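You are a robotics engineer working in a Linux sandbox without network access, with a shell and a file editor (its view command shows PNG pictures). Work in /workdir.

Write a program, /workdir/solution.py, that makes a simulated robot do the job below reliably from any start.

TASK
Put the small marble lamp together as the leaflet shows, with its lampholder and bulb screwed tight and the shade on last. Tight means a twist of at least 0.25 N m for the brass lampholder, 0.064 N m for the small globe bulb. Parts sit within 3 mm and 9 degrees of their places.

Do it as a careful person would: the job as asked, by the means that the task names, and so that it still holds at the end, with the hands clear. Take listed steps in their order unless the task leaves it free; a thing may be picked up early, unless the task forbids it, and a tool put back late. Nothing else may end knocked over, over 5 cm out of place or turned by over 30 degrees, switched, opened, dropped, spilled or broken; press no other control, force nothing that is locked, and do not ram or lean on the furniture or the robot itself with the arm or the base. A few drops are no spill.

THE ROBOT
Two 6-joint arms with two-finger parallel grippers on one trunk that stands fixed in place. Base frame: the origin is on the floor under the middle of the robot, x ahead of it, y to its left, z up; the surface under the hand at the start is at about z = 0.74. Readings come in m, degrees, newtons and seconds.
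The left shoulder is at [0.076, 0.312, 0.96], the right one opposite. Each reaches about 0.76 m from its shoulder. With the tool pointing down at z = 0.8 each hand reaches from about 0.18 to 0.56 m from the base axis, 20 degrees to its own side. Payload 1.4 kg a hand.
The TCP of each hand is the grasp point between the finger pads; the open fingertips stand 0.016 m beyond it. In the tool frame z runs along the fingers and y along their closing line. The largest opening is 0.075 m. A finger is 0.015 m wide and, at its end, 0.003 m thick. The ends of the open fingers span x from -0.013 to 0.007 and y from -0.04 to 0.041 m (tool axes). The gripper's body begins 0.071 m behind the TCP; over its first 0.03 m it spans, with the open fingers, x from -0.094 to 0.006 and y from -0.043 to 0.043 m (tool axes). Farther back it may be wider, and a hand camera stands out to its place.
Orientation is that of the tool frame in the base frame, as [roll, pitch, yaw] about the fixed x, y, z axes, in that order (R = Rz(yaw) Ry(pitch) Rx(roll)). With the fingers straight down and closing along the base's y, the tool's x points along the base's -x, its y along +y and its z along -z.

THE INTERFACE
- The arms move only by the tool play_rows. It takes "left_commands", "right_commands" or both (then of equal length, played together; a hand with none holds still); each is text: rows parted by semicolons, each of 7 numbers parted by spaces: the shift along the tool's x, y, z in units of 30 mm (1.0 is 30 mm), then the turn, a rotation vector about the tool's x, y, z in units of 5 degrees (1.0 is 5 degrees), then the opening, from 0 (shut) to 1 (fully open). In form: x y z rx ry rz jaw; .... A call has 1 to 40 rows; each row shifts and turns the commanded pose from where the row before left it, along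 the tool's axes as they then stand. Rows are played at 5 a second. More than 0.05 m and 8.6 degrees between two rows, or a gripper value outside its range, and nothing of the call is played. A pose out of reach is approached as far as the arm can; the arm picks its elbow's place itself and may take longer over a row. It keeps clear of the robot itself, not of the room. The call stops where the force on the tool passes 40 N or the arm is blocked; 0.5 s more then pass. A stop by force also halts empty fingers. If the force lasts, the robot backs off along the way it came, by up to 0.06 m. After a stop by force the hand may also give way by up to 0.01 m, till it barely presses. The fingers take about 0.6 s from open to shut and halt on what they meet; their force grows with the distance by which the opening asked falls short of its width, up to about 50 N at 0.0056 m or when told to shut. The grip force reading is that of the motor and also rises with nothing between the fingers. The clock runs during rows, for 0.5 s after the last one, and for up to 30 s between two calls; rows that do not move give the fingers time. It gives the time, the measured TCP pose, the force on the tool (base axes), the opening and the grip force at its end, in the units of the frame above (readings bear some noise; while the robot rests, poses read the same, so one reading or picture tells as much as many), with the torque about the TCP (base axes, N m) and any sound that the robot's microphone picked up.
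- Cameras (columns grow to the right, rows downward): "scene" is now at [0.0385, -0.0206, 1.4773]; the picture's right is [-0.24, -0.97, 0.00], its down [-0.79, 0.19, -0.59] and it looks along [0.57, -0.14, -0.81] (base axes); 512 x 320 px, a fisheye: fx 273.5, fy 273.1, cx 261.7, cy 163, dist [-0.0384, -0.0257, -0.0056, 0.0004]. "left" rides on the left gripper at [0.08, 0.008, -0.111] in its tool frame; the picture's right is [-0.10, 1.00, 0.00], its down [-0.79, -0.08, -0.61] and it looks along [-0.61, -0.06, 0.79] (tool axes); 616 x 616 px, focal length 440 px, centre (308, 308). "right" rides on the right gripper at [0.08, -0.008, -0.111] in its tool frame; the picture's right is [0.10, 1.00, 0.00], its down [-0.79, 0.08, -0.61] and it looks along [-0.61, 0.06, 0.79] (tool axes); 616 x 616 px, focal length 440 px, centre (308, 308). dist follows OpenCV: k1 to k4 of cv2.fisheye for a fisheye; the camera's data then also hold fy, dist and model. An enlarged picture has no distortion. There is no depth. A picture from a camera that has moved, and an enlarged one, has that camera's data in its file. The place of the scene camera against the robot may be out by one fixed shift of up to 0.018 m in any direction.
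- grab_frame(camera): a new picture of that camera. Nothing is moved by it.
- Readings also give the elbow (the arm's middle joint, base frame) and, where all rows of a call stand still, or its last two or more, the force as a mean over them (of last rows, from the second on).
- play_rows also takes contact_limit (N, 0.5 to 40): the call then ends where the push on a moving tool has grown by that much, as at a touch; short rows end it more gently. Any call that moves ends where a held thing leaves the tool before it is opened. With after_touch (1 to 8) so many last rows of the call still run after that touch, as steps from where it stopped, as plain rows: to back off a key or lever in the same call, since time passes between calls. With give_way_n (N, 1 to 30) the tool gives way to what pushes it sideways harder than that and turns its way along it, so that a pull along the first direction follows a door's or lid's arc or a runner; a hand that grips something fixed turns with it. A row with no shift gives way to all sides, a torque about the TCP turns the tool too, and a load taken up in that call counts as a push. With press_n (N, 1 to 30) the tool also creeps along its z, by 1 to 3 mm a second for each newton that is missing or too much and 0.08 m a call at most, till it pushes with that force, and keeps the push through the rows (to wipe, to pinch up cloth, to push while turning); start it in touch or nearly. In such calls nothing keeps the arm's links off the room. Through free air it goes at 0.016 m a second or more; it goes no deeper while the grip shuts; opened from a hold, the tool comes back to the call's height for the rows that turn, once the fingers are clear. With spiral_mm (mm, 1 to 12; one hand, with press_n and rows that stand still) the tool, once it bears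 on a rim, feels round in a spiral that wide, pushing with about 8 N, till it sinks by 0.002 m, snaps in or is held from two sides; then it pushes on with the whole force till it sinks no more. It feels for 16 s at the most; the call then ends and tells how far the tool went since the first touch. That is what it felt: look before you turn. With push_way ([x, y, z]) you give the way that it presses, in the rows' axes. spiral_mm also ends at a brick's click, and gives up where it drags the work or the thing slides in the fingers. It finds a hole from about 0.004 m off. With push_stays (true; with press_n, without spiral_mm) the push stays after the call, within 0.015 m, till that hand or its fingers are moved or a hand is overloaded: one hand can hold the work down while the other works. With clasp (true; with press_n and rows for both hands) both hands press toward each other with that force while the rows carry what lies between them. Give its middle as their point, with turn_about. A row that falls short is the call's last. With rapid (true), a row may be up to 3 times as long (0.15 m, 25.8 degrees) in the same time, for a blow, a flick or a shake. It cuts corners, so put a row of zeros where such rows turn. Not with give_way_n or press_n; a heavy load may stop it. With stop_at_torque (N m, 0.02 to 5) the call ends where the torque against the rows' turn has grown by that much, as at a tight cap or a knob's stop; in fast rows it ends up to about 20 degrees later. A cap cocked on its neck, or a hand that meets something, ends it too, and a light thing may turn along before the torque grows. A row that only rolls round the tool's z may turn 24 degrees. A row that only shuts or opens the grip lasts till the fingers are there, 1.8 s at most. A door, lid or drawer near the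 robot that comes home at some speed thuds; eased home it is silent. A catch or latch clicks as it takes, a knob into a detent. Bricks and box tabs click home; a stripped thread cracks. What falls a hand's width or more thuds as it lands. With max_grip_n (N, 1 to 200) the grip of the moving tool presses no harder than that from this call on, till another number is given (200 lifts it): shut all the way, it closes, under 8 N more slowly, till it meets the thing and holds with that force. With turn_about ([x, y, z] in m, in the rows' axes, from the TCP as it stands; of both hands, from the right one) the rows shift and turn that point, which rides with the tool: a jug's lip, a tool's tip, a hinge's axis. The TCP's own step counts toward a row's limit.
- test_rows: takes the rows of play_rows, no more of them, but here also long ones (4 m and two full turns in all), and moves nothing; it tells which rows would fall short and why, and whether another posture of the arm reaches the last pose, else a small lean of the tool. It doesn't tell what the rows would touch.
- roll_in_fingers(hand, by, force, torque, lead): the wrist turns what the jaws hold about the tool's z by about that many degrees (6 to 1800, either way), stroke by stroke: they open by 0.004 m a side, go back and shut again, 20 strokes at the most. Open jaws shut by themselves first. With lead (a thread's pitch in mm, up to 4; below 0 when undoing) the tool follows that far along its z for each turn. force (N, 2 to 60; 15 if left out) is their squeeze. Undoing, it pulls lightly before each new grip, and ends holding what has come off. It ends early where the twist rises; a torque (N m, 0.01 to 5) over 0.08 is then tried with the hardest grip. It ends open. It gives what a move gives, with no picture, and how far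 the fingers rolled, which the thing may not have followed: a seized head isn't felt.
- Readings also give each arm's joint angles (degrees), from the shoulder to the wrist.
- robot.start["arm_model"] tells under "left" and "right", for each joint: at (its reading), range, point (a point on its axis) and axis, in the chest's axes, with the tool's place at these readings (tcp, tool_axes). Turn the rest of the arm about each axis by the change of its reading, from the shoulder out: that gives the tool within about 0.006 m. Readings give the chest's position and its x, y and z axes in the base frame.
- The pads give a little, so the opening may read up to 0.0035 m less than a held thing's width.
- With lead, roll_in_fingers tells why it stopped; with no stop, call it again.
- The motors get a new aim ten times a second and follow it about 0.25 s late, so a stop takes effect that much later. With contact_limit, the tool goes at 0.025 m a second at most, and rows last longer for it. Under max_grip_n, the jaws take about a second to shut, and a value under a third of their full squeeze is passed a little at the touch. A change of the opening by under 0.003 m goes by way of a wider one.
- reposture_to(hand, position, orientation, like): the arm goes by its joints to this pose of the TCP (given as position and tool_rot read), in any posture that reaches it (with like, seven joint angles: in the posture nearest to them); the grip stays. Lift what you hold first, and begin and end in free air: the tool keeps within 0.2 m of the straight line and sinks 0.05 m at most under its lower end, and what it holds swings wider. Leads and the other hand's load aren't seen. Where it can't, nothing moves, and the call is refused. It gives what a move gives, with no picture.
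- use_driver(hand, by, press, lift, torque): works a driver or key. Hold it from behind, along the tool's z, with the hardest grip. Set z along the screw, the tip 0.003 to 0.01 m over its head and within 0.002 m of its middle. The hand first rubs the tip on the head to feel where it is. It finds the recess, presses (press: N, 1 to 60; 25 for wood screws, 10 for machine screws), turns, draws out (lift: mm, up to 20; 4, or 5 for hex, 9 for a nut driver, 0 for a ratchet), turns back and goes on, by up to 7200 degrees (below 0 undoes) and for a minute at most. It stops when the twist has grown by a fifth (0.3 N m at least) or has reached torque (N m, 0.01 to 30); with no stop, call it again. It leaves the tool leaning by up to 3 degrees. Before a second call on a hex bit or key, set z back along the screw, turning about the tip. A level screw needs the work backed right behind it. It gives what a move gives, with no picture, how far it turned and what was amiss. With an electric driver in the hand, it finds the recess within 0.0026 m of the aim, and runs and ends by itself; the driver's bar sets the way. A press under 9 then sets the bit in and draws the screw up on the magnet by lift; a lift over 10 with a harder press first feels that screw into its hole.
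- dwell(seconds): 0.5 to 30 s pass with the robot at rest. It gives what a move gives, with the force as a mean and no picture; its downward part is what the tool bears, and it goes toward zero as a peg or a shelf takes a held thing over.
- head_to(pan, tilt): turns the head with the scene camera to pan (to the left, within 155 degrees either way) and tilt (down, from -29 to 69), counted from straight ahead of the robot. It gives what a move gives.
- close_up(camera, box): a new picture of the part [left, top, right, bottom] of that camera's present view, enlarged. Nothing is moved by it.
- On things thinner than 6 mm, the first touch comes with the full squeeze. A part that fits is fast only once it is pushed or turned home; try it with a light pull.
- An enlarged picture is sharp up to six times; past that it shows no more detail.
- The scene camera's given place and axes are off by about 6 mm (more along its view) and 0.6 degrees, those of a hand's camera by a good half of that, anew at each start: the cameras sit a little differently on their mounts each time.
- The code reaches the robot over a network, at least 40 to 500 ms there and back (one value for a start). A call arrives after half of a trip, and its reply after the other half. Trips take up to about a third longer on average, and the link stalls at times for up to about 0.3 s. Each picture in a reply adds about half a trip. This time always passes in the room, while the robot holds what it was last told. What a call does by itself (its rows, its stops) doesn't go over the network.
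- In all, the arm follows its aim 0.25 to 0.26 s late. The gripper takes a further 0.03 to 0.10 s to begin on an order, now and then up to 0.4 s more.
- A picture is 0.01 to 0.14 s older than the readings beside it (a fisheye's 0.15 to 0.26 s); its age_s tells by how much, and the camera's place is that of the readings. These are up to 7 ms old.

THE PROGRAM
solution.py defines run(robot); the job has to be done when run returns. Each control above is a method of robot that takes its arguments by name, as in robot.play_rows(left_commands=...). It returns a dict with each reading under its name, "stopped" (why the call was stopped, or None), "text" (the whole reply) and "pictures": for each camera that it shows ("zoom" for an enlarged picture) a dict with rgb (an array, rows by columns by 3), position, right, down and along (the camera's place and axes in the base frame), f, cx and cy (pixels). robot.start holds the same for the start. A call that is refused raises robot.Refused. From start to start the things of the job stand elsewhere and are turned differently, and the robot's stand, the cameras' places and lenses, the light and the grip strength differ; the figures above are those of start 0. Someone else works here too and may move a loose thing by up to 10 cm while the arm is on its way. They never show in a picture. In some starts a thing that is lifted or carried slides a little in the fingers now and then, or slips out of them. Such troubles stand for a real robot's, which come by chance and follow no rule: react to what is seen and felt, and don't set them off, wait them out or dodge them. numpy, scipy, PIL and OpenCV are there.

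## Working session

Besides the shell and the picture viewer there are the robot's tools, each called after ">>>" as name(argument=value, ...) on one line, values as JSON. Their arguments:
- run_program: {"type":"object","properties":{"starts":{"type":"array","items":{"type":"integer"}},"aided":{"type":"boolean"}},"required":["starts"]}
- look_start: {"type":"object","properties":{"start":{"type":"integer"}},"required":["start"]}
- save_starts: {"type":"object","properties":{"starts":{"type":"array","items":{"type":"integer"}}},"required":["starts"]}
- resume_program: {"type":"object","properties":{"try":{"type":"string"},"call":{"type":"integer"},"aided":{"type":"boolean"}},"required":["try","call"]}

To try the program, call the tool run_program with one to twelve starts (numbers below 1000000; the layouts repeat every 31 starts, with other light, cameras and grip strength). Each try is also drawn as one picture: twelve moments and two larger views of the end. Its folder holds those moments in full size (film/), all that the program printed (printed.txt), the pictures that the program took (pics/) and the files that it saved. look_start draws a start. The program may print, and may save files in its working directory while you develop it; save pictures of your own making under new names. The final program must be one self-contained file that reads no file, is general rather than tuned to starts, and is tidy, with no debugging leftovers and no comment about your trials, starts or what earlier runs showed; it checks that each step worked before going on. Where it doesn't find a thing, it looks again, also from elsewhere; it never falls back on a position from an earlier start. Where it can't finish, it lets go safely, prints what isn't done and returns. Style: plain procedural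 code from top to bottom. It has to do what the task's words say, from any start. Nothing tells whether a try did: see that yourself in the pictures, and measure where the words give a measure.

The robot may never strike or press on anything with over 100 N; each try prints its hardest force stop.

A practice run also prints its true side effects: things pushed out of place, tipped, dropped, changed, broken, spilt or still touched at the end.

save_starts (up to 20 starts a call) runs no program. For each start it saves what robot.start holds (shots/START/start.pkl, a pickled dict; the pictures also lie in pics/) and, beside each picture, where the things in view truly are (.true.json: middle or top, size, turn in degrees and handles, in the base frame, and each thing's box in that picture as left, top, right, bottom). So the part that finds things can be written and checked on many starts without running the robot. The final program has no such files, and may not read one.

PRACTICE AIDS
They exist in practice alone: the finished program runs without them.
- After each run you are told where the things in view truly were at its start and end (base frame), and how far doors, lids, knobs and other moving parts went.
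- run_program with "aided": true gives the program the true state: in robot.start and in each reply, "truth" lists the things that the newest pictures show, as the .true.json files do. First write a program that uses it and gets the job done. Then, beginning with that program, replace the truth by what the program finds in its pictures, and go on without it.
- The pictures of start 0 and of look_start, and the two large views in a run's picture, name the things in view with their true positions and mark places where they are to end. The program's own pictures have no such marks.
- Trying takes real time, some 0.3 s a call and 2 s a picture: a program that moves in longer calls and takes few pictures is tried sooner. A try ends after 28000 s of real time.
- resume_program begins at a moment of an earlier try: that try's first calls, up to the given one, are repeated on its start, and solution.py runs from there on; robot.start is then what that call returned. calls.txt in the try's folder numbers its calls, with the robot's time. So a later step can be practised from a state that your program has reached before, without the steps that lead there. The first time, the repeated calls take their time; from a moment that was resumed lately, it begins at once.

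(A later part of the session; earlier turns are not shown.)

```bash
cd /workdir; cat src/20_shapes.py src/30_vision.py src/35_find.py; cat tools/build.sh
```

```text
# ---------------------------------------------------------------- shapes (given in millimetres)

def solid(points_mm, seen=True, hides=True):
    """A convex piece: its face planes, and its edges with the normals of the two faces at each."""
    points = np.asarray(points_mm, float) * MM
    hull = ConvexHull(points)
    normals = hull.equations[:, :3]
    edges = [[*points[np.delete(hull.simplices[i], k)], normals[i], normals[j]]
             for i, around in enumerate(hull.neighbors) for k, j in enumerate(around)
             if seen and i < j and normals[i] @ normals[j] < 0.99999]
    middle = (points.min(0) + points.max(0)) / 2
    return {"points": points, "planes": np.unique(hull.equations.round(7), axis=0), "hides": hides,
            "edges": np.array(edges).reshape(-1, 4, 3), "middle": middle,
            "radius": np.linalg.norm(points - middle, axis=1).max()}


def square(*levels, **kind):
    """A piece of square section from (width, height) levels."""
    return solid([(a * w / 2, b * w / 2, z) for w, z in levels for a in (-1, 1) for b in (-1, 1)], **kind)


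def turned(*levels, **kind):
    """A round piece from (diameter, height) levels."""
    angles = np.arange(32) * np.pi / 16
    return solid([(d / 2 * np.cos(a), d / 2 * np.sin(a), z) for d, z in levels for a in angles], **kind)


def box(xs, ys, zs, **kind):
    return solid([(x, y, z) for x in xs for y in ys for z in zs], **kind)


def mark(section, width, z):
    """The outline of a hole or ring on a level face."""
    return section((width, z), (width - 0.1, z + 0.01), hides=False)


def wire(*points_mm):
    """A line that shows from every side."""
    points = np.asarray(points_mm, float) * MM
    return {"points": points, "hides": False, "edges": np.array([[a, b, UP, -UP] for a, b in zip(points, points[1:])])}


def lifted(shape, height):
    return [solid((piece["points"] + UP * height) / MM, len(piece["edges"]) > 0, piece["hides"]) for piece in shape]


def block(below, above, height):
    return [square((below, 0), (above, height)), mark(square, 13.3, height), mark(square, 13.3, -0.01)]


def shade_shape():
    wall = [solid([(r * np.cos(a), r * np.sin(a), z) for a in (k * np.pi / 8 - 0.02, (k + 1) * np.pi / 8 + 0.02)
                   for r in (72, 74.5) for z in (0, 89)], seen=False) for k in range(16)]
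    return wall + [turned((150, 0), (150, 90), hides=False), mark(turned, 58, 9), mark(turned, 47, 9)]


SHAPES = {
    "foot": [square((130, 0), (130, 24)), square((12, 24), (12, 172), (9, 176)), turned((7.8, 176), (7.8, 190))],
    "taper": block(52, 36, 60),
    "band": block(38, 38, 5),
    "green": block(36, 36, 14),
    "flared": block(36, 50, 50),
    "holder": [turned((31, 0), (31, 19)), turned((56, 19), (56, 22)), turned((43, 22), (43, 38)),
               mark(turned, 15.3, 38)],
    "bulb": [turned((8.5, 0.3), (13.9, 3.8), (13.9, 16)), turned((16.8, 15.6), (30.8, 32)),
             turned(*[(40 * np.cos(a * DEG), 44 + 20 * np.sin(a * DEG)) for a in range(-47, 86, 12)])],
    "shade": shade_shape(),
    "ring": [turned((52, 0), (52, 15)), mark(turned, 15, 15)],
    "tray": [box((-35, 35), (-105, 105), (0, 5))] + [box((-25, 25), (y - 11, y + 11), (5, 15)) for y in (-70, 0, 70)],
    "leaflet": [solid([(x, y, z) for y in (-210, 210) for x, z in ((-96, 2), (40, 265), (96, 0))])],
}

# Points on the foot's brass dot and on the shade's spokes, and on either side of them.
DOT = np.array([[(x, side, 24.5) for x in np.linspace(-48, -42, 30)] for side in (0, -13, 13)])
SPOKES = np.array([[rot(UP * turn * DEG) @ (x, side, 8) for turn in (0, 120, 240) for x in np.r_[33:70:2, 70:74.5:0.4]]
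                   for side in (0, -4, 4)])


# ---------------------------------------------------------------- fitting shapes to pictures

def camera_pose(picture):
    axes = np.array([picture["right"], picture["down"], picture["along"]]).T
    return pose(picture["position"], Rotation.from_matrix(axes).as_matrix())


def make_view(picture, correction):
    rgb = np.asarray(picture["rgb"], np.float32)
    mix = np.array([[0.33, 0.34, 0.33], [1.0, -1.0, 0.0], [0.5, 0.5, -1.0]], np.float32)
    read = camera_pose(picture)
    return {"rgb": rgb, "read": read, "T": correction @ read, "f": picture["f"], "arms": [],
            "c": np.array([picture["cx"], picture["cy"]]) - 0.5,
            "tone": cv2.GaussianBlur(rgb @ mix.T, (0, 0), 0.8), "level": cv2.blur(rgb.mean(2), (21, 21)) + 25}


def project(view, points):
    local = apply(inv(view["T"]), points)
    return view["c"] + view["f"] * local[..., :2] / np.maximum(local[..., 2:], 1e-3)


def sample(image, pixels):
    pixels = pixels.astype(np.float32)
    return cv2.remap(image, pixels[..., 0], pixels[..., 1], cv2.INTER_LINEAR, borderMode=cv2.BORDER_REPLICATE)


def in_picture(view, pixels, border=3):
    return ((pixels > border) & (pixels < np.array(view["rgb"].shape[1::-1]) - border)).all(-1)


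def hidden(eye, points, bodies):
    """Which of the points lie behind a piece of one of the bodies."""
    out = np.zeros(len(points), bool)
    for body in bodies:
        back = inv(body["T"])
        start = apply(back, points)
        way = apply(back, eye) - start
        along = unit(way)
        for piece in body["shape"]:
            if not piece["hides"]:
                continue
            off = piece["middle"] - start
            near = np.flatnonzero(~out & ((off ** 2).sum(1) - (off * along).sum(1) ** 2 < piece["radius"] ** 2))
            if not len(near):
                continue
            height = start[near] @ piece["planes"][:, :3].T + piece["planes"][:, 3] + 0.15 * MM
            rate = way[near] @ piece["planes"][:, :3].T + 1e-12
            cut = -height / rate
            out[near] = np.where(rate < 0, cut, 0).max(1).clip(0) < np.where(rate > 0, cut, 1).min(1).clip(None, 1)
    return out


def behind_arms(view, points):
    return hidden(np.zeros(3), apply(inv(view["T"]), points), view["arms"])


def outline(view, body, bodies, spacing=5.0):
    """Points on the body's visible edges, about spacing pixels apart, and the edges' directions."""
    edges = np.concatenate([piece["edges"] for piece in body["shape"]])
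    eye = view["T"][:3, 3]
    sight = unit(apply(inv(body["T"]), eye) - edges[:, 0])
    first, second = (sight * edges[:, 2]).sum(1), (sight * edges[:, 3]).sum(1)
    crease = ((edges[:, 2] * edges[:, 3]).sum(1) < 0.8) & (np.minimum(first, second) > 0.05)
    edges = edges[(first * second < 0) | crease]
    a, b = apply(body["T"], edges[:, 0]), apply(body["T"], edges[:, 1])
    length = np.linalg.norm(project(view, a) - project(view, b), axis=1).clip(1e-6, 3000)
    ends = np.cumsum(length)
    marks = np.arange(spacing / 2, length.sum(), spacing)
    k = np.searchsorted(ends, marks).clip(0, len(ends) - 1)
    points = b[k] + (a[k] - b[k]) * ((ends[k] - marks) / length[k])[:, None]
    keep = in_picture(view, project(view, points))
    keep[keep] = ~behind_arms(view, points[keep])
    keep[keep] = ~hidden(eye, points[keep], [body] + [other for other in bodies if other is not body])
    return points[keep], unit(b - a)[k][keep]


def edge_pixels(view, points, ways):
    pixels = project(view, points)
    along = unit(project(view, points + ways * 1e-4) - pixels)
    return pixels, along, along[:, ::-1] * [1, -1]


def edge_offsets(view, pixels, along, across, reach):
    """For each model edge point: how far off the likeliest picture edge lies, and how clear it is (0 to 1)."""
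    steps = np.arange(-int(2 * reach) - 3, int(2 * reach) + 4)
    line = pixels[:, None] + steps[None, :, None] * across[:, None]
    strips = [sample(view["tone"], line + s * along[:, None]) for s in (-2, 0, 2)]
    mean = sum(strips) / 3
    slope = np.linalg.norm(mean[:, 2:] - mean[:, :-2], axis=2) / 2
    askew = np.linalg.norm(strips[2] - strips[0], axis=2)[:, 2:-2] / 4
    before, here, after = slope[:, :-2], slope[:, 1:-1], slope[:, 2:]
    strength = here / sample(view["level"], line[:, 2:-2])
    clear = strength ** 2 / (strength ** 2 + 0.03 ** 2) * (here >= before) * (here > after) * (askew < 0.5 * here)
    best = (clear * strength ** 0.3 * np.exp(-0.5 * (steps[2:-2] / reach) ** 2)).argmax(1)
    at = np.arange(len(pixels)), best
    fine = 0.5 * (after[at] - before[at]) / np.maximum(2 * here[at] - before[at] - after[at], 1e-6)
    return steps[2:-2][best] + fine.clip(-0.5, 0.5), clear[at]


def edge_field(tone, level, blur):
    """Edge strength as a two-channel picture: cosine and sine of twice the edge's angle."""
    gx, gy = (cv2.Sobel(tone, cv2.CV_32F, *order) / (8 * level[..., None]) for order in ((1, 0), (0, 1)))
    xx, yy, xy = (gx * gx).sum(2), (gy * gy).sum(2), (gx * gy).sum(2)
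    scale = cv2.dilate(xx + yy, np.ones((5, 5), np.uint8)) + 0.03 ** 2
    return cv2.GaussianBlur(np.dstack([(xx - yy) / scale, 2 * xy / scale]), (0, 0), blur)


def best_shift(view, points, ways, reach):
    """The shift in the picture, up to reach pixels, that lays the model's edges best on the picture's."""
    reach = int(min(reach, 200) / 2) + 1
    if "field" not in view:
        view["field"] = np.pad(edge_field(view["tone"], view["level"], 2.0)[::2, ::2], ((102, 102), (102, 102), (0, 0)))
    pixels, _, across = edge_pixels(view, points, ways)
    score = np.zeros((2 * reach + 1, 2 * reach + 1), np.float32)
    for (u, v), (nx, ny) in zip(np.round(pixels / 2).astype(int) + 102, across.tolist()):
        window = view["field"][v - reach:v + reach + 1, u - reach:u + reach + 1]
        score += window[..., 0] * (nx * nx - ny * ny) + window[..., 1] * (2 * nx * ny)
    far = np.linspace(-1, 1, 2 * reach + 1) ** 2
    score *= 1 - 0.12 * (far[:, None] + far)
    v, u = np.unravel_index(score.argmax(), score.shape)
    return score[v, u] / (len(points) + 5), 2.0 * np.array([u - reach, v - reach])


def firmness(shift, turn, axes=np.eye(3)):
    """Information matrix of a twist known to within these spreads (mm, degrees) along the given axes."""
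    spread = np.r_[np.broadcast_to(shift, 3) * MM, np.broadcast_to(turn, 3) * DEG]
    both = np.kron(np.eye(2), axes)
    return both @ np.diag(spread ** -2.0) @ both.T


def support(view, body, bodies):
    """The share of the body's visible outline that the picture bears out, and the number of points on it."""
    points, ways = outline(view, body, bodies)
    if len(points) < 5:
        return 0.0, 0
    slack = max(1.3, 0.5 * MM * view["f"] / np.linalg.norm(points.mean(0) - view["T"][:3, 3]))
    offset, clear = edge_offsets(view, *edge_pixels(view, points, ways), slack)
    return float(np.mean(np.minimum(2 * clear, 1) * (np.abs(offset) < slack))), len(points)


def adjust(views, bodies, screens, ties, about, reaches=(6, 4, 3, 2, 1.5)):
    """Move cameras and bodies till the bodies' edges lie on the pictures' edges.

    Each tie (thing, anchor, start, information) lets a camera or body move, and draws it toward its
    start pose, which rides with the anchor if there is one. Screens only hide what lies behind them.
    Returns the covariance of the tied things' twists.
    """
    slot = {id(tie[0]): slice(6 * k, 6 * k + 6) for k, tie in enumerate(ties)}
    size = 6 * len(ties)
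    prior = np.zeros((size, size))
    for thing, anchor, _, information in ties:
        rows = np.eye(size)[slot[id(thing)]] - (0 if anchor is None else np.eye(size)[slot[id(anchor)]])
        prior += rows.T @ information @ rows
    for reach in reaches:
        rows, offsets, weights, slacks = [np.zeros((0, size))], [[]], [[]], [[]]
        for view in views:
            for body in bodies:
                points, ways = outline(view, body, bodies + screens)
                if not len(points):
                    continue
                pixels, along, across = edge_pixels(view, points, ways)
                local = apply(inv(view["T"]), points)
                scale = view["f"] / local[:, 2]
                slack = np.maximum(1, 0.25 * MM * scale)
                offset, clear = edge_offsets(view, pixels, along, across, max(reach, 1.5 * slack.mean()))
                push = np.c_[across, -(across * local[:, :2]).sum(1) / local[:, 2]] @ view["T"][:3, :3].T
                push = np.c_[push, np.cross(points - about, push)] * scale[:, None]
                row = np.zeros((len(points), size))
                for thing, sign in ((body, 1), (view, -1)):
                    if id(thing) in slot:
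                        row[:, slot[id(thing)]] = sign * push
                rows.append(row)
                offsets.append(offset)
                weights.append(clear / (1.5 * slack) ** 2)
                slacks.append(slack)
        J, offset, weight, slack = (np.concatenate(part) for part in (rows, offsets, weights, slacks))
        moved = np.concatenate([twist_between(start, thing["T"], about) for thing, _, start, _ in ties])
        step = np.zeros(size)
        for width in (1.0, 0.7, 0.5, 0.4, 0.4):
            w = weight / (1 + ((offset - J @ step) / (width * np.maximum(reach, 2 * slack))) ** 2) ** 2
            normal = prior + (J.T * w) @ J
            step = np.linalg.solve(normal, J.T @ (w * offset) - prior @ moved)
        for thing, _, _, _ in ties:
            thing["T"] = twisted(thing["T"], step[slot[id(thing)]], about)
    return np.linalg.inv(normal)


def swing_camera(view, bodies, screens, angle):
    """Coarsely turn the camera, by up to this angle, so that the bodies show where the picture has them."""
    start, tries = view["T"], []
    for roll in np.arange(-int(angle / (2 * DEG)), int(angle / (2 * DEG)) + 1) * 2 * DEG:
        view["T"] = start @ upright([0, 0, 0], roll)
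        points, ways = (np.concatenate(part) for part in zip(*[outline(view, b, bodies + screens, 8) for b in bodies]))
        if len(points):
            score, shift = best_shift(view, points, ways, angle * view["f"])
            tries.append((score * (1 - 0.1 * (roll / angle) ** 2), view["T"], project(view, points).mean(0), shift))
    view["T"] = start
    if tries:
        _, T, middle, shift = max(tries, key=lambda entry: entry[0])
        was, now = (unit(np.r_[pixel - view["c"], view["f"]]) for pixel in (middle, middle + shift))
        view["T"] = T @ pose(R=rot(np.cross(now, was)))


# ---------------------------------------------------------------- finding things on the table

COLOUR = {"leaflet": "paper", "foot": "white", "shade": "linen", "tray": "yellow", "holder": "brass", "ring": "yellow",
          "taper": "white", "flared": "white", "bulb": "white", "green": "green", "band": "brass"}
YAWS = {"leaflet": range(-28, 29, 4), "tray": range(-90, 90, 6), "foot": range(-45, 45, 5),
        "shade": [0], "holder": [0], "ring": [0], "bulb": [0]}
FLAT = 0.01


def mosaic(views):
    """One wide view from enlarged pictures that the scene camera took from the same place."""
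    f, size = 900.0, (1500, 720)
    rgb = np.zeros((*size[::-1], 3), np.float32)
    for view in sorted(views, key=lambda v: v["f"]):
        scale = f / view["f"]
        warp = np.c_[np.eye(2) * scale, np.array(size) / 2 - 0.5 - scale * view["c"]]
        inside = cv2.warpAffine(np.ones(view["rgb"].shape[:2], np.float32), warp, size) > 0.999
        rgb[inside] = cv2.warpAffine(view["rgb"], warp, size)[inside]
    read = views[0]["read"]
    picture = {"rgb": rgb, "position": read[:3, 3], "right": read[:3, 0], "down": read[:3, 1], "along": read[:3, 2],
               "f": f, "cx": size[0] / 2, "cy": size[1] / 2}
    return dict(make_view(picture, views[0]["T"] @ inv(read)), arms=views[0]["arms"])


def table_grid(step):
    x, y = np.meshgrid(np.arange(0.15, 0.86, step), np.arange(-0.6, 0.6, step), indexing="ij")
    return np.dstack([x, y, np.full_like(x, TABLE)])


def colour_masks(view):
    """Which pixels show which material, judged against the table's colour. Glare is told by its soft borders."""
    pixels = project(view, table_grid(0.01)[8:45, 20:-20])
    table = np.median(sample(view["rgb"], pixels)[in_picture(view, pixels)], axis=0)
    around = cv2.medianBlur(view["rgb"][::4, ::4].astype(np.uint8), 51)
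    here, around = (np.log((rgb + 4.0) / (table + 4)) for rgb in
                    (cv2.GaussianBlur(view["rgb"], (0, 0), 1), cv2.resize(around, view["rgb"].shape[1::-1])))
    glare = (np.abs(here - around).max(2) < 0.14) & (around[..., 1] < 0.35)
    red, yellow, light = here[..., 0] - here[..., 1], here[..., 1] - here[..., 2], here[..., 1]
    golden = yellow - (around[..., 1] - around[..., 2]).clip(-0.06, 0)
    return {"white": (red < -0.07) & (red > -0.25) & (yellow < -0.08) & (light > -0.1) & ~glare,
            "paper": (red < -0.07) & (light > 0.3),
            "linen": (red < -0.035) & (red > -0.14) & (yellow > -0.03) & (yellow < 0.13) & (light > 0),
            "yellow": (yellow > 0.12) & (light > -0.2),
            "brass": ((golden > 0.28) & (light > -0.3)) | ((golden > 0.4) & (light > -0.7)),
            "green": (red < -0.23) & (light > -1)}


def silhouette(view, bodies):
    mask = np.zeros(view["rgb"].shape[:2], np.uint8)
    for body in bodies:
        for piece in body["shape"]:
            points = apply(body["T"], piece["points"])
            if piece["hides"] and apply(inv(view["T"]), points)[:, 2].min() > 0.01:
                cv2.fillConvexPoly(mask, cv2.convexHull(project(view, points).round().astype(np.int32)), 1)
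    return mask


def grown(mask, pixels):
    return cv2.dilate(mask, np.ones((2 * pixels + 1, 2 * pixels + 1), np.uint8)) > 0


def in_the_open(view, screens):
    """The pixels that neither these bodies nor the robot cover."""
    return ~grown(silhouette(view, screens + [dict(body, T=view["T"] @ body["T"]) for body in view["arms"]]), 3)


def middle_of(body):
    points = np.concatenate([piece["points"] for piece in body["shape"]])
    return apply(body["T"], (points.min(0) + points.max(0)) / 2)


def width_of(body):
    return max(np.ptp(piece["points"][:, 1]) for piece in body["shape"])


def levels_of(body):
    return np.concatenate([apply(body["T"], piece["points"])[:, 2] for piece in body["shape"]])


def resting(shape, tilt):
    """The pose in which the shape rests on the origin at this tilt (degrees)."""
    body = {"shape": shape, "T": pose(R=rot([0, tilt * DEG, 0]))}
    return pose([-middle_of(body)[0], 0, -levels_of(body).min()]) @ body["T"] if tilt else body["T"]


def height_of(body):
    return body["T"][2, 3] - TABLE


def slid(view, T, point, shift):
    """The pose moved on its level so that this point of it shifts by so many pixels."""
    ray = view["T"][:3, :3] @ np.r_[project(view, point) + shift - view["c"], view["f"]]
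    eye = view["T"][:3, 3]
    return pose(eye + ray * (point[2] - eye[2]) / ray[2] - point) @ T


def coloured(view, body, screens, colours):
    """The share of the body's visible patch that has its colour; a hidden body passes."""
    inside = (silhouette(view, [body]) > 0) & in_the_open(view, screens)
    return ((inside & colours[COLOUR[body["kind"]]]).sum() + 20) / (inside.sum() + 20)


def likeness(view, body, screens, colour):
    """How well both the edges and the coloured patch bear the body out (0 to 1)."""
    free, inside = in_the_open(view, screens), silhouette(view, [body])
    patch = colour & free & grown(inside, 11)
    inside = (inside > 0) & free
    share, count = support(view, body, screens)
    return share * min(count / 25, 1) * (patch & inside).sum() / ((patch | inside).sum() + 60)


def lay_on(view, body, screens, turns, reach):
    """Slide the body on its level by up to reach, trying these turns, till it lies best on the picture's edges."""
    middle, tries = middle_of(body), []
    pixels = reach * view["f"] / np.linalg.norm(middle - view["T"][:3, 3])
    for turn in turns:
        T = twisted(body["T"], np.r_[0, 0, 0, UP * turn], middle)
        points, ways = outline(view, dict(body, T=T), screens)
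        if len(points):
            score, shift = best_shift(view, points, ways, pixels)
            tries.append((score, slid(view, T, points.mean(0), shift)))
    if tries:
        body["T"] = max(tries, key=lambda entry: entry[0])[1]
        level = firmness([10, 10, FLAT], [FLAT, FLAT, 8 if len(turns) > 1 else FLAT])
        adjust([view], [body], screens, [(body, None, body["T"], level)], middle_of(body))


def lift_onto(view, body, supports):
    """Bring a body that was found inside the supports up its line of sight, till it lies on them."""
    middle = middle_of(body)
    points = apply(body["T"], np.concatenate([piece["points"] for piece in body["shape"]]))
    points, sight = points + (middle - points) * [0.15, 0.15, 0], view["T"][:3, 3] - middle
    while hidden(points + UP, points, supports).any():
        points, body["T"] = points + sight / sight[2] * MM, pose(sight / sight[2] * MM) @ body["T"]


def turns_to_try(kind, tilt):
    return np.array(range(0, 360, 10) if tilt % 180 else YAWS.get(kind, range(-45, 45, 9))) * DEG


def candidates(view, kind, colour, count):
    """Places on the table where a patch of that colour, and of a fitting size, shows as such a thing would."""
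    points = max((piece["points"] for piece in SHAPES[kind]), key=lambda p: np.ptp(p[:, 1]))
    width, grid = min(np.ptp(points[:, 1]), 0.2), table_grid(0.004)
    pixels = project(view, grid + UP * points[:, 2].mean())
    covered = sample(colour.astype(np.uint8), pixels) * in_picture(view, pixels)
    narrow, wide = (cv2.GaussianBlur(covered.astype(np.float32), (0, 0), width / span) for span in (0.012, 0.005))
    share, patches, places = narrow - wide, cv2.connectedComponents(covered)[1], []
    while len(places) < count and share.max() > 0.08:
        best = np.unravel_index(share.argmax(), share.shape)
        places.append(grid[best])
        share[np.linalg.norm(grid - grid[best], axis=2) < 0.8 * width] = 0
        share[grown((patches == patches[best]).astype(np.uint8), 2)] *= 0.7
    return places


def find(view, colours, kind, shape, known, tilt):
    """The best match, with its likeness, for a thing of this kind at this tilt that the known things don't explain."""
    colour = colours[COLOUR[kind]] & in_the_open(view, known)
    best = {"likeness": 0}
    for place in candidates(view, kind, colour, 3 if tilt or kind == "leaflet" else 6):
        thing = {"kind": kind, "shape": shape}
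        for reach in (0.12, 0.03) if kind in ("leaflet", "tray", "shade", "foot") else (0.03,):
            thing["T"] = pose(place) @ resting(shape, tilt)
            lay_on(view, thing, known, turns_to_try(kind, tilt), reach)
            place = thing["T"][:3, 3]
        thing["likeness"] = likeness(view, thing, known, colour)
        best = max(best, thing, key=lambda entry: entry["likeness"])
    return best
#!/bin/bash
# build.sh [final | state.pkl] [extra.py]
cd /workdir
cat src/[1-8]*.py > solution.py
[ "$1" = final ] && exit
cat src/90_debug.py >> solution.py
for a in "$@"; do case $a in
*.pkl) python3 -c "import base64,zlib,sys;print('STATE=',repr(base64.b64encode(zlib.compress(open('$a','rb').read())).decode()))" >> solution.py; echo "STATE_NAME='$a'" >> solution.py;;
*.py) cat $a >> solution.py;;
esac; done
python3 -c "exec(open('solution.py').read().replace('open(\"log.txt\", \"w\")','None'))"
```

```bash
cd /workdir; cat tools/lg.sh tools/sm.sh; cat src/x12.py; cat tools/off.py; cat tools/t14.py; cat src/90_debug.py
```

```text
#!/bin/bash
# lg.sh RUN [from to [moves]]
f=$(ls -d /workdir/runs/$1)/log.txt
awk -v a=${2:-0} -v b=${3:-99999} -v m=${4:-0} '{n=$1; gsub(/[\[\]]/,"",n); if ($1 ~ /^\[[0-9]+\]$/) c=n+0; if (c>=a && c<=b && (m || $2 !~ /^[lr]$/)) print}' $f | sed -E 's/ +/ /g; s/\[ /[/g; s/ \]/]/g; s/focus \[0\. 0\. 0\. 0\.\].*//; s/cpu [0-9.]+ //; s/TRUE \[[^]]*\]/TRUE/; s/[(),'"'"']//g'
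#!/bin/bash
for d in $(ls -dv /workdir/runs/$1_start${2:-*}); do n=$(basename $d); echo "== $n $(tail -1 $d/log.txt)"; /workdir/tools/lg.sh $n | grep -E "TROUBLE|MOVED|screwed|!!| False |spokes.*z \[(0.9|1)" | sed -E 's/tool \[0\. .*//; s/; the commanded.*//; s/assemble fit_part //; s/diff.*//' | awk '{k=$0; sub(/^\[[0-9]+\]/,"",k); if (k!=p) print; p=k}' | cut -c1-${3:-150}; done

DROP = {"rng": None, "skip": []}
@hook("slide_on")
def _(f, w, arm, yaw):
    log("LINED UP", arm["hold"]["tilt"], truth_of(arm["held"])); lift(w, arm, 0.015); raise KeyError
@hook("best_grasp")
def _(f, w, part, T):
    c, arm, g = f(w, part, T)
    return (np.inf if any(np.linalg.norm(middle_of(part) - p) < 0.01 for p in DROP["skip"]) else c), arm, g
def drop(w):
    DROP["skip"] = []
    arm = next((w[h] for h in HANDS if w[h]["held"]), None) or take(w); rng = DROP["rng"]; part = arm["held"]
    DROP["skip"] = [middle_of(p) for p in things_of(w, part["kind"]) if p is not part]
    for _ in range(200):
        a, r, mode = rng.uniform(-np.pi, np.pi), rng.uniform(0.05, 0.1), rng.uniform()
        if mode < 0.45: p = apply(things_of(w, "tray")[0]["T"], [rng.uniform(-0.05, 0.05), rng.uniform(-0.12, 0.12), rng.uniform(0.09, 0.2)])
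        elif mode < 0.8: p = w["lamp"]["T"][:3, 3] + [r * np.cos(a), r * np.sin(a), rng.uniform(0.17, 0.24)]
        else: p = middle_of(w["things"][rng.integers(len(w["things"]))]) + [0.4 * r * np.cos(a), 0.4 * r * np.sin(a), 0.15]
        T = pose(p + true_pose(arm)[:3, 3] - middle_of(part), true_pose(arm)[:3, :3])
        if joint_room(arm, T) > 10 * DEG and T[0, 3] > 0.27:
            try: route(w, arm, T); break
            except RuntimeError: pass
    travel(w, arm, T); log("DROP", part["kind"], fmt(part["T"]), f"mode {mode:.2f}")
    set_jaw(w, arm, arm["opening"] + 0.008); set_jaw(w, arm, 0)
def run(robot):
    w = new_world(Spy(robot)); DROP["rng"] = rng = np.random.default_rng(int(robot.start["left_position"][0] * 1e4 + robot.start["pictures"]["scene"]["rgb"].sum()))
    try:
        back_off(w); survey(w)
        for hand in HANDS[::-1]:
            park(w, w[OTHER[hand]]); calibrate(w, w[hand])
        for step in rng.permutation(STEPS):
            w["done"], w["tried"], w["troubles"] = int(step), [], []
            if ORDER[step] in DROP.setdefault("lost", []): continue
            try: drop(w)
            except RuntimeError as e: log("NO DROP", e); attempt(w, back_off); survey(w); attempt(w, empty_hands); continue
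            w["troubles"] = [w["done"]]
            try:
                while len(w["troubles"]) < 6 and w["done"] == step: attempt(w, assemble)
                print("LOST", ORDER[step]); log("LOST", ORDER[step]); DROP["lost"].append(ORDER[step]); attempt(w, back_off)
            except KeyError: log("OK", ORDER[step], len(w["troubles"]))
            DROP["skip"] = []
            attempt(w, empty_hands); attempt(w, back_off); survey(w)
    except Exception:
        log(traceback.format_exc()); print(traceback.format_exc()[-500:])
    log("end")
def missing(w, kind):
    return (EXTRAS + ORDER).count(kind) - len(things_of(w, kind))
def attempt(w, work):
    try: work(w)
    except (RuntimeError, w["robot"].Refused) as trouble: w["troubles"].append(w["done"]); log("attempt:", trouble)
STEPS = [1, 1, 1, 1, 1, 2, 2, 2]
import json,glob,pickle,sys,os
import numpy as np, cv2
np.set_printoptions(precision=4,suppress=True,linewidth=200)
for _f in sorted(glob.glob('/workdir/src/[1-8]*.py')): exec(compile(open(_f).read(),_f,'exec'))
from mont import mont
def loadpic(path):
    path=path.replace('.png','')
    P=json.load(open(path+'.json'));P['rgb']=cv2.imread(path+'.png')[...,::-1]
    return P
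KIND={'tall marble taper':'taper','brass band':'band','green marble block':'green','flared marble block':'flared','small linen lampshade':'shade','brass lampholder':'holder','small globe bulb':'bulb','marble lamp foot':'foot'}
def truth_bodies(things):
    out={}
    for t in things:
        if t['name'] in KIND:
            k=KIND[t['name']]
            out[(k,tuple(t['centre']))]={'kind':k,'shape':SHAPES[k],'T':upright([*t['centre'][:2],t['foot_top_z'][0]],t['yaw']*DEG)}
    return list(out.values())
def draw(view,bodies,screens=[],scale=1,col=(0,0,255),im=None):
    if im is None:
        im=np.ascontiguousarray(view['rgb'][...,::-1]).astype(np.uint8)
        if scale!=1: im=cv2.resize(im,None,fx=scale,fy=scale,interpolation=cv2.INTER_CUBIC)
    for b in bodies:
        p,_=outline(view,b,bodies+screens,4)
        for u,v in (project(view,p)+.5)*scale-.5: cv2.circle(im,(int(round(u*16)),int(round(v*16))),12,col,-1,cv2.LINE_AA,4)
    return im
def survey_pics(run):
    """lists of (scene, 6 zooms, following zooms) for every survey of a run"""
    fs=sorted(glob.glob(f'/workdir/runs/{run}/pics/*.png'),key=lambda f:int(os.path.basename(f).split('_')[0]))
    return [fs[i:i+9] for i,f in enumerate(fs) if f.endswith('scene.png') and len(fs)>i+6 and all(g.endswith('zoom.png') for g in fs[i+1:i+7])]
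def state(run,name):
    return pickle.load(open(glob.glob(f'/workdir/runs/{run}/state_{name}*.pkl')[0],'rb'))[0]
U6=np.repeat([MM,DEG],3)
exec(open('off.py').read())
import time; ims=[]
def replay(run,k,w=None):
    fs=survey_pics(run)[k]; it=iter(fs+[fs[-1]]*3)
    class R:
        def close_up(s,**k): return {'pictures':{'zoom':loadpic(next(it))}}
        def grab_frame(s,**k): return {'pictures':{'scene':loadpic(next(it))}}
    if w is None:
        w=state(run,'*_0'); w.update(things=[],scene=np.eye(4),tried=[],lamp={'shape':SHAPES['foot']})
        for h in HANDS: w[h].update(calibrated=False,read=pose([0.17,0.56*SIDE[h],0.98],tool_axes(50*DEG*SIDE[h],20*DEG)))
    w['robot']=R(); w['troubles']=[]
    global table_view
    TV=globals().setdefault('TV0',table_view)
    def table_view(w): w['tv']=TV(w); return w['tv']
    t=time.time();survey(w)
    print(run,f'{time.time()-t:.0f}s',len(w['things']),' '.join(f"{t['kind'][:3]}{t.get('likeness',0):.2f}" for t in w['things'] if t['kind']!='band'))
    return w
if __name__=='__main__' and len(sys.argv)>1:
    for d in sorted(glob.glob(f'../runs/{sys.argv[1]}_start*')):
        w=replay(os.path.basename(d),0); ims.append(cv2.resize(draw(w["tv"],w["things"]),None,fx=.4,fy=.4,interpolation=cv2.INTER_AREA))
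    ims+=[ims[0]*0]*(-len(ims)%3); cv2.imwrite("../v/a.png",np.vstack([np.hstack(ims[i:i+3]) for i in range(0,len(ims),3)]))


# ================================================================ practice only
import pickle, time, traceback, os, base64, zlib
np.set_printoptions(precision=4, suppress=True, linewidth=220)
DBG = {"n": 0, "calls": 0, "log": open("log.txt", "w"), "truth": {}, "w": None}
U6 = np.repeat([MM, DEG], 3)
KIND = {'tall marble taper': 'taper', 'brass band': 'band', 'green marble block': 'green', 'flared marble block': 'flared', 'small linen lampshade': 'shade', 'brass lampholder': 'holder', 'small globe bulb': 'bulb', 'marble lamp foot': 'foot'}
def log(*a):
    print(f"[{DBG['calls']}]", *a, file=DBG["log"], flush=True)
def fmt(T):
    return f"{(T[:3,3]/MM).round(1)} yaw {yaw_of(T)/DEG:.1f} lean {lean_of(T)/DEG:.1f}"
def dbg_draw(view, bodies, screens=[]):
    im = np.ascontiguousarray(view['rgb'][..., ::-1]).astype(np.uint8)
    for b in bodies:
        p, _ = outline(view, b, bodies + screens, 5)
        for u, v in project(view, p): cv2.circle(im, (int(round(u * 16)), int(round(v * 16))), 12, (0, 0, 255), -1, cv2.LINE_AA, 4)
    return im
def dbg_save(name, ims):
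    h = max(i.shape[0] for i in ims)
    cv2.imwrite(f"o{DBG['calls']:04d}_{name}.jpg", np.hstack([np.pad(i, ((0, h - i.shape[0]), (0, 0), (0, 0))) for i in ims]), [1, 88])
class Spy:
    def __init__(s, r): s.r = r; s.start = r.start; s.Refused = r.Refused
    def __getattr__(s, name):
        def f(**k):
            r = getattr(s.r, name)(**k); DBG["calls"] += 1; DBG["reply"] = r
            if r.get("truth") and r.get("pictures"): DBG["truth"] = r["truth"] + (DBG["truth"] if DBG.get("tcall") == DBG["calls"] - 1 else []); DBG["tcall"] = DBG["calls"]
            for t in r.get("truth") or [] if r.get("pictures") else []:
                old = DBG.setdefault("places", {}).setdefault(t["name"], [])
                if t["foot_top_z"][0] < 0.758 and not any(np.linalg.norm(np.array(t["centre"]) - c) < 0.004 for c in old):
                    if DBG["calls"] > 10 and old: log("   ** MOVED", t["name"], t["centre"], t["yaw"], t["tilt"])
                    old.append(np.array(t["centre"]))
            if name not in ("grab_frame", "close_up", "test_rows"):
                DBG["move"] = r
                ex = ' | '.join(l for l in r['text'].split('\n') if not l.startswith(('left_', 'right_', 'time', 'chest', 'head', 'truth')) and 'joints allow' not in l)
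                if ex or r["stopped"]: log("   !!", name, r["stopped"], ex[:400])
            return r
        return f
def hook(name):
    def deco(g):
        f = globals().get(name)
        if f: globals()[name] = lambda *a, **k: g(f, *a, **k)
    return deco
def truth_of(thing):
    ts = [t for t in DBG["truth"] if KIND.get(t["name"]) == thing["kind"]]
    if not ts: return ""
    t = min(ts, key=lambda t: np.linalg.norm(t["centre"] - middle_of(thing)))
    return f" TRUE {t['centre']} yaw {t['yaw']} tilt {t['tilt']} z {t['foot_top_z']} diff {((middle_of(thing) - t['centre']) / MM).round(1)}"
@hook("play")
def _(f, w, arm, commands, **k):
    out = f(w, arm, commands, **k); r = DBG["move"]; h = arm["name"]
    if arm["held"]: DBG.setdefault("twists", []).append(arm["twist"])
    log(f"     {h[0]} t{r['time']:.0f} n{len(commands)} true {(true_pose(arm)[:3,3]/MM).round(1)} yaw {yaw_of(true_pose(arm))/DEG:.1f} lag {(twist_between(arm['aim'], arm['read'], arm['read'][:3,3])/U6).round(1)} F {felt(arm)[:3].round(1)} T {felt(arm)[3:].round(2)} Tz {r[h+'_torque'][2]} o {arm['opening']/MM:.1f} g {r[h+'_finger_force']}", k or "")
    return out
@hook("survey")
def _(f, w, *a, **k):
    t = time.process_time(); out = f(w, *a, **k)
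    dbg_save("survey", [dbg_draw(DBG["table view"], w["things"])])
    log(f"survey cpu {time.process_time()-t:.1f}", (twist_between(np.eye(4), w["scene"], camera_pose(w["lens"])[:3, 3]) / U6).round(1))
    for th in w["things"]: log("  ", th["kind"], fmt(th["T"]), f"{th.get('likeness', 0):.2f}", truth_of(th))
    return out
@hook("route")
def _(f, w, arm, goal):
    t = time.process_time()
    try: return f(w, arm, goal)
    except RuntimeError: checkpoint(dict(w, goal=goal), "noway_" + arm["name"]); raise
    finally: DBG["route cpu"] = DBG.get("route cpu", 0) + time.process_time() - t
@hook("table_view")
def _(f, *a, **k):
    DBG["table view"] = f(*a, **k); return DBG["table view"]
@hook("adjust")
def _(f, views, bodies, screens, *a, **k):
    out = f(views, bodies, screens, *a, **k); DBG["fit"] = views, bodies, screens; return out
@hook("see_fingers")
def _(f, arm, picture):
    out = f(arm, picture); (v,), b, _s = DBG["fit"]
    dbg_save("fingers", [dbg_draw(v, b)]); log("fingers", [round(support(v, x, [])[0], 2) for x in b], (arm["errors"][MOUNT] / U6).round(1))
    return out
@hook("look")
def _(f, w, arm, focus, *a, **k):
    T0 = true_pose(arm); g0 = arm.get("grip"); F0 = focus["T"]; t = time.process_time(); ok = f(w, arm, focus, *a, **k); t = time.process_time() - t
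    views, copies, screens = DBG["fit"]
    dbg_save("look", [dbg_draw(v, copies, screens) for v in views])
    kinds = (focus["kind"], arm["held"] and arm["held"]["kind"])
    log("look", arm["name"], focus["kind"], ok, f"cpu {t:.1f}", [(c["kind"], *[f"{s:.2f}/{n}" for s, n in (support(v, c, copies + screens) for v in views)]) for c in copies if c["kind"] in kinds],
        "tool", (twist_between(T0, true_pose(arm), T0[:3, 3]) / U6).round(1), "focus", (twist_between(F0, focus["T"], F0[:3, 3]) / U6).round(1)[[0, 1, 2, 5]], truth_of(focus))
    if arm["held"]: log("    held", fmt(arm["held"]["T"]), "in hand", (twist_between(g0, arm["grip"], np.zeros(3)) / U6).round(1), "to lamp", (apply(inv(w["lamp"]["T"]), arm["held"]["T"][:3, 3]) / MM).round(1), truth_of(arm["held"]))
    return ok
@hook("see_spokes")
def _(f, w, shade):
    y = yaw_of(shade["T"]); f(w, shade); log("spokes", f"{y/DEG:.1f} -> {yaw_of(shade['T'])/DEG:.1f}", truth_of(shade))
@hook("fit_part")
def _(f, w):
    checkpoint(w, w["done"]); log("==== step", w["done"], ORDER[w["done"]])
    return f(w)
@hook("assemble")
def _(f, w):
    try:
        if DBG.pop("resumed", 0):
            while w["done"] < len(ORDER): fit_part(w)
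        else: f(w)
    except RuntimeError as e:
        log("TROUBLE", e, [fr.name for fr in traceback.extract_tb(e.__traceback__) if fr.name not in ("_", "<lambda>")]); checkpoint(w, "trouble"); raise
@hook("screw_in")
def _(f, w, arm, yaw):
    DBG["twists"] = []
    try: return f(w, arm, yaw)
    finally: log("screwed", len(DBG["twists"]), "median", np.median(DBG["twists"] or [0]), "last", DBG["twists"][-8:])
@hook("new_world")
def _(f, robot):
    if "STATE" in globals():
        w, DBG["calls"] = pickle.loads(zlib.decompress(base64.b64decode(STATE))); w["robot"] = robot; DBG["resumed"] = "trouble" not in STATE_NAME
        w.setdefault("troubles", [])
        for h in HANDS: w[h]["hold"] = w[h].get("hold") or hold_for(ORDER[w["done"]], np.eye(4)); w[h].setdefault("calibrated", True); w[h].setdefault("misread", np.zeros(6))
    else: w = f(robot)
    DBG["w"] = w
    return w
def checkpoint(w, name):
    pickle.dump(({k: v for k, v in w.items() if k not in ("robot", "last look")}, DBG["calls"]), open(f"state_{DBG['calls']}_{name}.pkl", "wb"))
@hook("run")
def _(f, robot):
    t = time.time()
    try: f(Spy(robot))
    except Exception:
        log(traceback.format_exc()); print(traceback.format_exc()[-900:])
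    log(f"real {time.time() - t:.0f} cpu {time.process_time():.0f} routes {DBG.get('route cpu', 0):.0f}")
```

```bash
cd /workdir; tools/lg.sh 047_start187 558 660 | cut -c1-220 | head -120
```

```text
[558] DROP green [466.2 242.1 893.7] yaw 29.1 lean 0.4 mode 0.20
[559] !! play_rows None heard: thud
[563] ** MOVED green marble block [0.452 0.305 0.755] 86.0 148
[571] spokes -52.5 -> -52.5 TRUE yaw 98.0 tilt 0 z [0.74 0.83] diff [-3.1 -0.4 0.]
[571] survey [4.7 -7.5 15.2 -0.4 0.4 0.]
[571] leaflet [758.7 84.5 740.] yaw -1.1 lean 0.0 0.68 
[571] foot [402.9 19.3 740.] yaw 0.0 lean 0.0 0.52 
[571] shade [608.9 -254.4 740.] yaw -52.5 lean 0.0 0.53 TRUE yaw 98.0 tilt 0 z [0.74 0.83] diff [-3.1 -0.4 0.]
[571] tray [488.8 295.5 740.] yaw 0.1 lean 0.0 0.39 
[571] holder [240.7 -244.7 740.] yaw -0.0 lean 0.0 0.78 TRUE yaw -146.0 tilt 0 z [0.74 0.778] diff [-1.3 -1.7 0.]
[571] ring [348.3 -341.4 740.] yaw -0.0 lean 0.0 0.59 
[571] taper [421.7 470.5 740.] yaw -35.6 lean 0.0 0.79 TRUE yaw 144.0 tilt 0 z [0.74 0.8] diff [-1.3 1.5 -0.]
[571] bulb [313.9 -94.7 740.] yaw -0.0 lean 0.0 0.72 TRUE yaw 22.0 tilt 0 z [0.74 0.804] diff [-1.1 -0.7 0.1]
[571] flared [259.6 -1.6 740.] yaw 9.4 lean 0.0 0.57 TRUE yaw 99.0 tilt 0 z [0.74 0.79] diff [-1.4 -0.6 -0.]
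[571] green [606.8 275.1 740.] yaw -11.6 lean 0.0 0.72 TRUE yaw -12.0 tilt 0 z [0.74 0.754] diff [-2.2 -0.9 -0.]
[571] band [555.1 -33.3 740.] yaw 29.1 lean 0.0 0.66 TRUE yaw -150.0 tilt 0 z [0.74 0.745] diff [0.1 -0.3 0.5]
[571] band [434.8 -153.2 740.] yaw -44.9 lean 0.0 0.63 TRUE yaw -135.0 tilt 180 z [0.74 0.745] diff [-2.2 -0.2 0.5]
[571] band [435.7 348.6 742.] yaw -176.7 lean 8.8 0.47 TRUE yaw -87.0 tilt 9 z [0.74 0.751] diff [-0.7 -0.4 -1.6]
[571] green [454.3 305.6 747.6] yaw 177.2 lean 25.0 0.66 TRUE yaw 86.0 tilt 148 z [0.74 0.771] diff [-0.7 0.7 -1.]
[571] ==== step 2 green
[573] look left green False [green 0.46/122] tool [-0. 0. 0. 0. 0. 0.] 
[574] TROUBLE the green lies askew [assemble fit_part take]
[574] attempt: the green lies askew
[584] spokes -52.5 -> -52.5 TRUE yaw 98.0 tilt 0 z [0.74 0.83] diff [-3.1 -0.4 0.]
[584] survey [4.7 -7.5 15.2 -0.4 0.4 0.]
[584] leaflet [758.7 84.5 740.] yaw -1.1 lean 0.0 0.68 
[584] foot [402.9 19.3 740.] yaw 0.0 lean 0.0 0.52 
[584] shade [608.9 -254.4 740.] yaw -52.5 lean 0.0 0.53 TRUE yaw 98.0 tilt 0 z [0.74 0.83] diff [-3.1 -0.4 0.]
[584] tray [488.8 295.5 740.] yaw 0.1 lean 0.0 0.39 
[584] holder [240.7 -244.7 740.] yaw -0.0 lean 0.0 0.78 TRUE yaw -146.0 tilt 0 z [0.74 0.778] diff [-1.3 -1.7 0.]
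[584] ring [348.3 -341.4 740.] yaw -0.0 lean 0.0 0.59 
[584] taper [421.7 470.5 740.] yaw -35.6 lean 0.0 0.79 TRUE yaw 144.0 tilt 0 z [0.74 0.8] diff [-1.3 1.5 -0.]
[584] bulb [313.9 -94.7 740.] yaw -0.0 lean 0.0 0.72 TRUE yaw 22.0 tilt 0 z [0.74 0.804] diff [-1.1 -0.7 0.1]
[584] flared [259.6 -1.6 740.] yaw 9.4 lean 0.0 0.57 TRUE yaw 99.0 tilt 0 z [0.74 0.79] diff [-1.4 -0.6 -0.]
[584] green [606.8 275.1 740.] yaw -11.6 lean 0.0 0.72 TRUE yaw -12.0 tilt 0 z [0.74 0.754] diff [-2.2 -0.9 -0.]
[584] band [555.1 -33.3 740.] yaw 29.1 lean 0.0 0.66 TRUE yaw -150.0 tilt 0 z [0.74 0.745] diff [0.1 -0.3 0.5]
[584] band [434.8 -153.2 740.] yaw -44.9 lean 0.0 0.63 TRUE yaw -135.0 tilt 180 z [0.74 0.745] diff [-2.2 -0.2 0.5]
[584] band [435.7 348.6 742.] yaw -176.7 lean 8.8 0.47 TRUE yaw -87.0 tilt 9 z [0.74 0.751] diff [-0.7 -0.4 -1.6]
[584] green [454.1 304.8 749.6] yaw 175.1 lean 32.0 0.66 TRUE yaw 86.0 tilt 148 z [0.74 0.771] diff [-1.6 0.2 0.5]
[584] ==== step 2 green
[586] look left green True [green 0.94/127] tool [0.6 -0.4 -0.3 -0. 0.2 -0.] focus [0.2 -0.5 -0.1 0.] TRUE yaw 86.0 tilt 148 z [0.74 0.771] diff [-1.4 -0.3 0.4]
[588] look left green True [green 0.94/127] tool [0.2 -0.1 -0. 0. 0. 0.] focus [0.1 -0. -0.1 0.1] TRUE yaw 86.0 tilt 148 z [0.74 0.771] diff [-1.3 -0.3 0.4]
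[596] look left green True [green 0.95/116] tool [0.2 -0.7 1.4 0.1 -0.2 -0.] focus [0. 1.1 -0.1 0.2] TRUE yaw 86.0 tilt 148 z [0.74 0.771] diff [-1.3 0.7 0.3]
[596] TROUBLE the left hand touches something [assemble fit_part take settle]
[596] attempt: the left hand touches something
[607] spokes -52.5 -> -52.5 TRUE yaw 98.0 tilt 0 z [0.74 0.83] diff [-3.1 -0.4 0.]
[607] survey [4.7 -7.5 15.2 -0.4 0.4 0.]
[607] leaflet [758.7 84.5 740.] yaw -1.1 lean 0.0 0.68 
[607] foot [402.9 19.3 740.] yaw 0.0 lean 0.0 0.52 
[607] shade [608.9 -254.4 740.] yaw -52.5 lean 0.0 0.53 TRUE yaw 98.0 tilt 0 z [0.74 0.83] diff [-3.1 -0.4 0.]
[607] tray [488.8 295.5 740.] yaw 0.1 lean 0.0 0.39 
[607] holder [240.7 -244.7 740.] yaw -0.0 lean 0.0 0.78 TRUE yaw -146.0 tilt 0 z [0.74 0.778] diff [-1.3 -1.7 0.]
[607] ring [348.3 -341.4 740.] yaw -0.0 lean 0.0 0.59 
[607] taper [421.7 470.5 740.] yaw -35.6 lean 0.0 0.79 TRUE yaw 144.0 tilt 0 z [0.74 0.8] diff [-1.3 1.5 -0.]
[607] bulb [313.9 -94.7 740.] yaw -0.0 lean 0.0 0.72 TRUE yaw 22.0 tilt 0 z [0.74 0.804] diff [-1.1 -0.7 0.1]
[607] flared [259.6 -1.6 740.] yaw 9.4 lean 0.0 0.57 TRUE yaw 99.0 tilt 0 z [0.74 0.79] diff [-1.4 -0.6 -0.]
[607] green [606.8 275.1 740.] yaw -11.6 lean 0.0 0.72 TRUE yaw -12.0 tilt 0 z [0.74 0.754] diff [-2.2 -0.9 -0.]
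[607] band [555.1 -33.3 740.] yaw 29.1 lean 0.0 0.66 TRUE yaw -150.0 tilt 0 z [0.74 0.745] diff [0.1 -0.3 0.5]
[607] band [434.8 -153.2 740.] yaw -44.9 lean 0.0 0.63 TRUE yaw -135.0 tilt 180 z [0.74 0.745] diff [-2.2 -0.2 0.5]
[607] band [435.7 348.6 742.] yaw -176.7 lean 8.8 0.47 TRUE yaw -87.0 tilt 9 z [0.74 0.751] diff [-0.7 -0.4 -1.6]
[607] green [454.4 305.4 749.4] yaw 175.4 lean 32.0 0.66 TRUE yaw 86.0 tilt 148 z [0.74 0.771] diff [-1.3 0.7 0.3]
[613] ==== step 2 green
[615] look left green True [green 0.56/43 green 0.62/144] tool [0. -0. -0.7 -0.1 0. 0.] focus [1.6 -1.4 0.1 -1.2] TRUE yaw 86.0 tilt 148 z [0.74 0.771] diff [-0.6 1. -1.]
[616] TROUBLE the green lies askew [assemble fit_part take]
[616] attempt: the green lies askew
[626] spokes -52.5 -> -52.5 TRUE yaw 98.0 tilt 0 z [0.74 0.83] diff [-3.1 -0.4 0.]
[626] survey [4.7 -7.5 15.2 -0.4 0.4 0.]
[626] leaflet [758.7 84.5 740.] yaw -1.1 lean 0.0 0.68 
[626] foot [402.9 19.3 740.] yaw 0.0 lean 0.0 0.52 
[626] shade [608.9 -254.4 740.] yaw -52.5 lean 0.0 0.53 TRUE yaw 98.0 tilt 0 z [0.74 0.83] diff [-3.1 -0.4 0.]
[626] tray [488.8 295.5 740.] yaw 0.1 lean 0.0 0.39 
[626] holder [240.7 -244.7 740.] yaw -0.0 lean 0.0 0.78 TRUE yaw -146.0 tilt 0 z [0.74 0.778] diff [-1.3 -1.7 0.]
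[626] ring [348.3 -341.4 740.] yaw -0.0 lean 0.0 0.59 
[626] taper [421.7 470.5 740.] yaw -35.6 lean 0.0 0.79 TRUE yaw 144.0 tilt 0 z [0.74 0.8] diff [-1.3 1.5 -0.]
[626] bulb [313.9 -94.7 740.] yaw -0.0 lean 0.0 0.72 TRUE yaw 22.0 tilt 0 z [0.74 0.804] diff [-1.1 -0.7 0.1]
[626] flared [259.6 -1.6 740.] yaw 9.4 lean 0.0 0.57 TRUE yaw 99.0 tilt 0 z [0.74 0.79] diff [-1.4 -0.6 -0.]
[626] band [555.1 -33.3 740.] yaw 29.1 lean 0.0 0.66 TRUE yaw -150.0 tilt 0 z [0.74 0.745] diff [0.1 -0.3 0.5]
[626] band [434.8 -153.2 740.] yaw -44.9 lean 0.0 0.63 TRUE yaw -135.0 tilt 180 z [0.74 0.745] diff [-2.2 -0.2 0.5]
[626] band [435.7 348.6 742.] yaw -176.7 lean 8.8 0.47 TRUE yaw -87.0 tilt 9 z [0.74 0.751] diff [-0.7 -0.4 -1.6]
[626] green [608. 277.3 740.] yaw -11.7 lean 0.0 0.82 TRUE yaw -12.0 tilt 0 z [0.74 0.754] diff [-1. 1.3 -0.]
[626] green [455.2 305.6 748.4] yaw 175.7 lean 31.7 0.63 TRUE yaw 86.0 tilt 148 z [0.74 0.771] diff [-0.5 0.9 -0.7]
[626] ==== step 2 green
[628] look left green True [green 0.98/60 green 0.95/125] tool [0.6 -1.4 -0.4 0. 0. -0.] focus [0. 0.4 0. 0.5] TRUE yaw 86.0 tilt 148 z [0.74 0.771] diff [-0.4 1.3 -0.7]
[630] look left green True [green 0.98/59 green 0.96/125] tool [0.1 -0.2 0. -0. 0. 0.] focus [0.1 -0.2 -0. 0.1] TRUE yaw 86.0 tilt 148 z [0.74 0.771] diff [-0.3 1.1 -0.7]
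[636] look left green True [green 0.89/18 green 0.94/128] tool [0.5 -0.1 0.5 0.2 -0.1 0.1] focus [-0. 0.4 0. -0.5] TRUE yaw 86.0 tilt 148 z [0.74 0.771] diff [-0.3 1.5 -0.7]
[636] TROUBLE the left hand touches something [assemble fit_part take settle]
[636] attempt: the left hand touches something
[647] spokes -52.5 -> -52.5 TRUE yaw 98.0 tilt 0 z [0.74 0.83] diff [-3.1 -0.4 0.]
[647] survey [4.7 -7.5 15.2 -0.4 0.4 0.]
[647] leaflet [758.7 84.5 740.] yaw -1.1 lean 0.0 0.68 
[647] foot [402.9 19.3 740.] yaw 0.0 lean 0.0 0.52 
[647] shade [608.9 -254.4 740.] yaw -52.5 lean 0.0 0.53 TRUE yaw 98.0 tilt 0 z [0.74 0.83] diff [-3.1 -0.4 0.]
[647] tray [488.8 295.5 740.] yaw 0.1 lean 0.0 0.39 
[647] holder [240.7 -244.7 740.] yaw -0.0 lean 0.0 0.78 TRUE yaw -146.0 tilt 0 z [0.74 0.778] diff [-1.3 -1.7 0.]
[647] ring [348.3 -341.4 740.] yaw -0.0 lean 0.0 0.59 
[647] taper [421.7 470.5 740.] yaw -35.6 lean 0.0 0.79 TRUE yaw 144.0 tilt 0 z [0.74 0.8] diff [-1.3 1.5 -0.]
[647] bulb [313.9 -94.7 740.] yaw -0.0 lean 0.0 0.72 TRUE yaw 22.0 tilt 0 z [0.74 0.804] diff [-1.1 -0.7 0.1]
[647] flared [259.6 -1.6 740.] yaw 9.4 lean 0.0 0.57 TRUE yaw 99.0 tilt 0 z [0.74 0.79] diff [-1.4 -0.6 -0.]
[647] band [555.1 -33.3 740.] yaw 29.1 lean 0.0 0.66 TRUE yaw -150.0 tilt 0 z [0.74 0.745] diff [0.1 -0.3 0.5]
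[647] band [434.8 -153.2 740.] yaw -44.9 lean 0.0 0.63 TRUE yaw -135.0 tilt 180 z [0.74 0.745] diff [-2.2 -0.2 0.5]
[647] band [435.7 348.6 742.] yaw -176.7 lean 8.8 0.47 TRUE yaw -87.0 tilt 9 z [0.74 0.751] diff [-0.7 -0.4 -1.6]
[647] green [608. 277.3 740.] yaw -11.7 lean 0.0 0.82 TRUE yaw -12.0 tilt 0 z [0.74 0.754] diff [-1. 1.3 -0.]
[647] green [455.3 306.2 748.4] yaw 175.9 lean 31.7 0.63 TRUE yaw 86.0 tilt 148 z [0.74 0.771] diff [-0.3 1.5 -0.7]
[647] ==== step 2 green
[649] look left green True [green 0.94/127] tool [0.5 0.7 -0.7 0.2 0.1 0.] focus [-0.4 -0.3 -0. -0.4] TRUE yaw 86.0 tilt 148 z [0.74 0.771] diff [-0.8 1.2 -0.7]
[651] look left green True [green 0.92/128] tool [0. 0.2 -0. 0. -0. 0.] focus [0. -0.1 0. -0.] TRUE yaw 86.0 tilt 148 z [0.74 0.771] diff [-0.8 1.1 -0.7]
[658] look left green True [green 0.97/116] tool [0.1 -0.8 0.7 0. -0.2 -0.] focus [-0.2 1.4 0.2 0.4] TRUE yaw 86.0 tilt 148 z [0.74 0.771] diff [-1. 2.5 -0.4]
[658] TROUBLE the left hand touches something [assemble fit_part take settle]
[658] attempt: the left hand touches something
[658] LOST green
```

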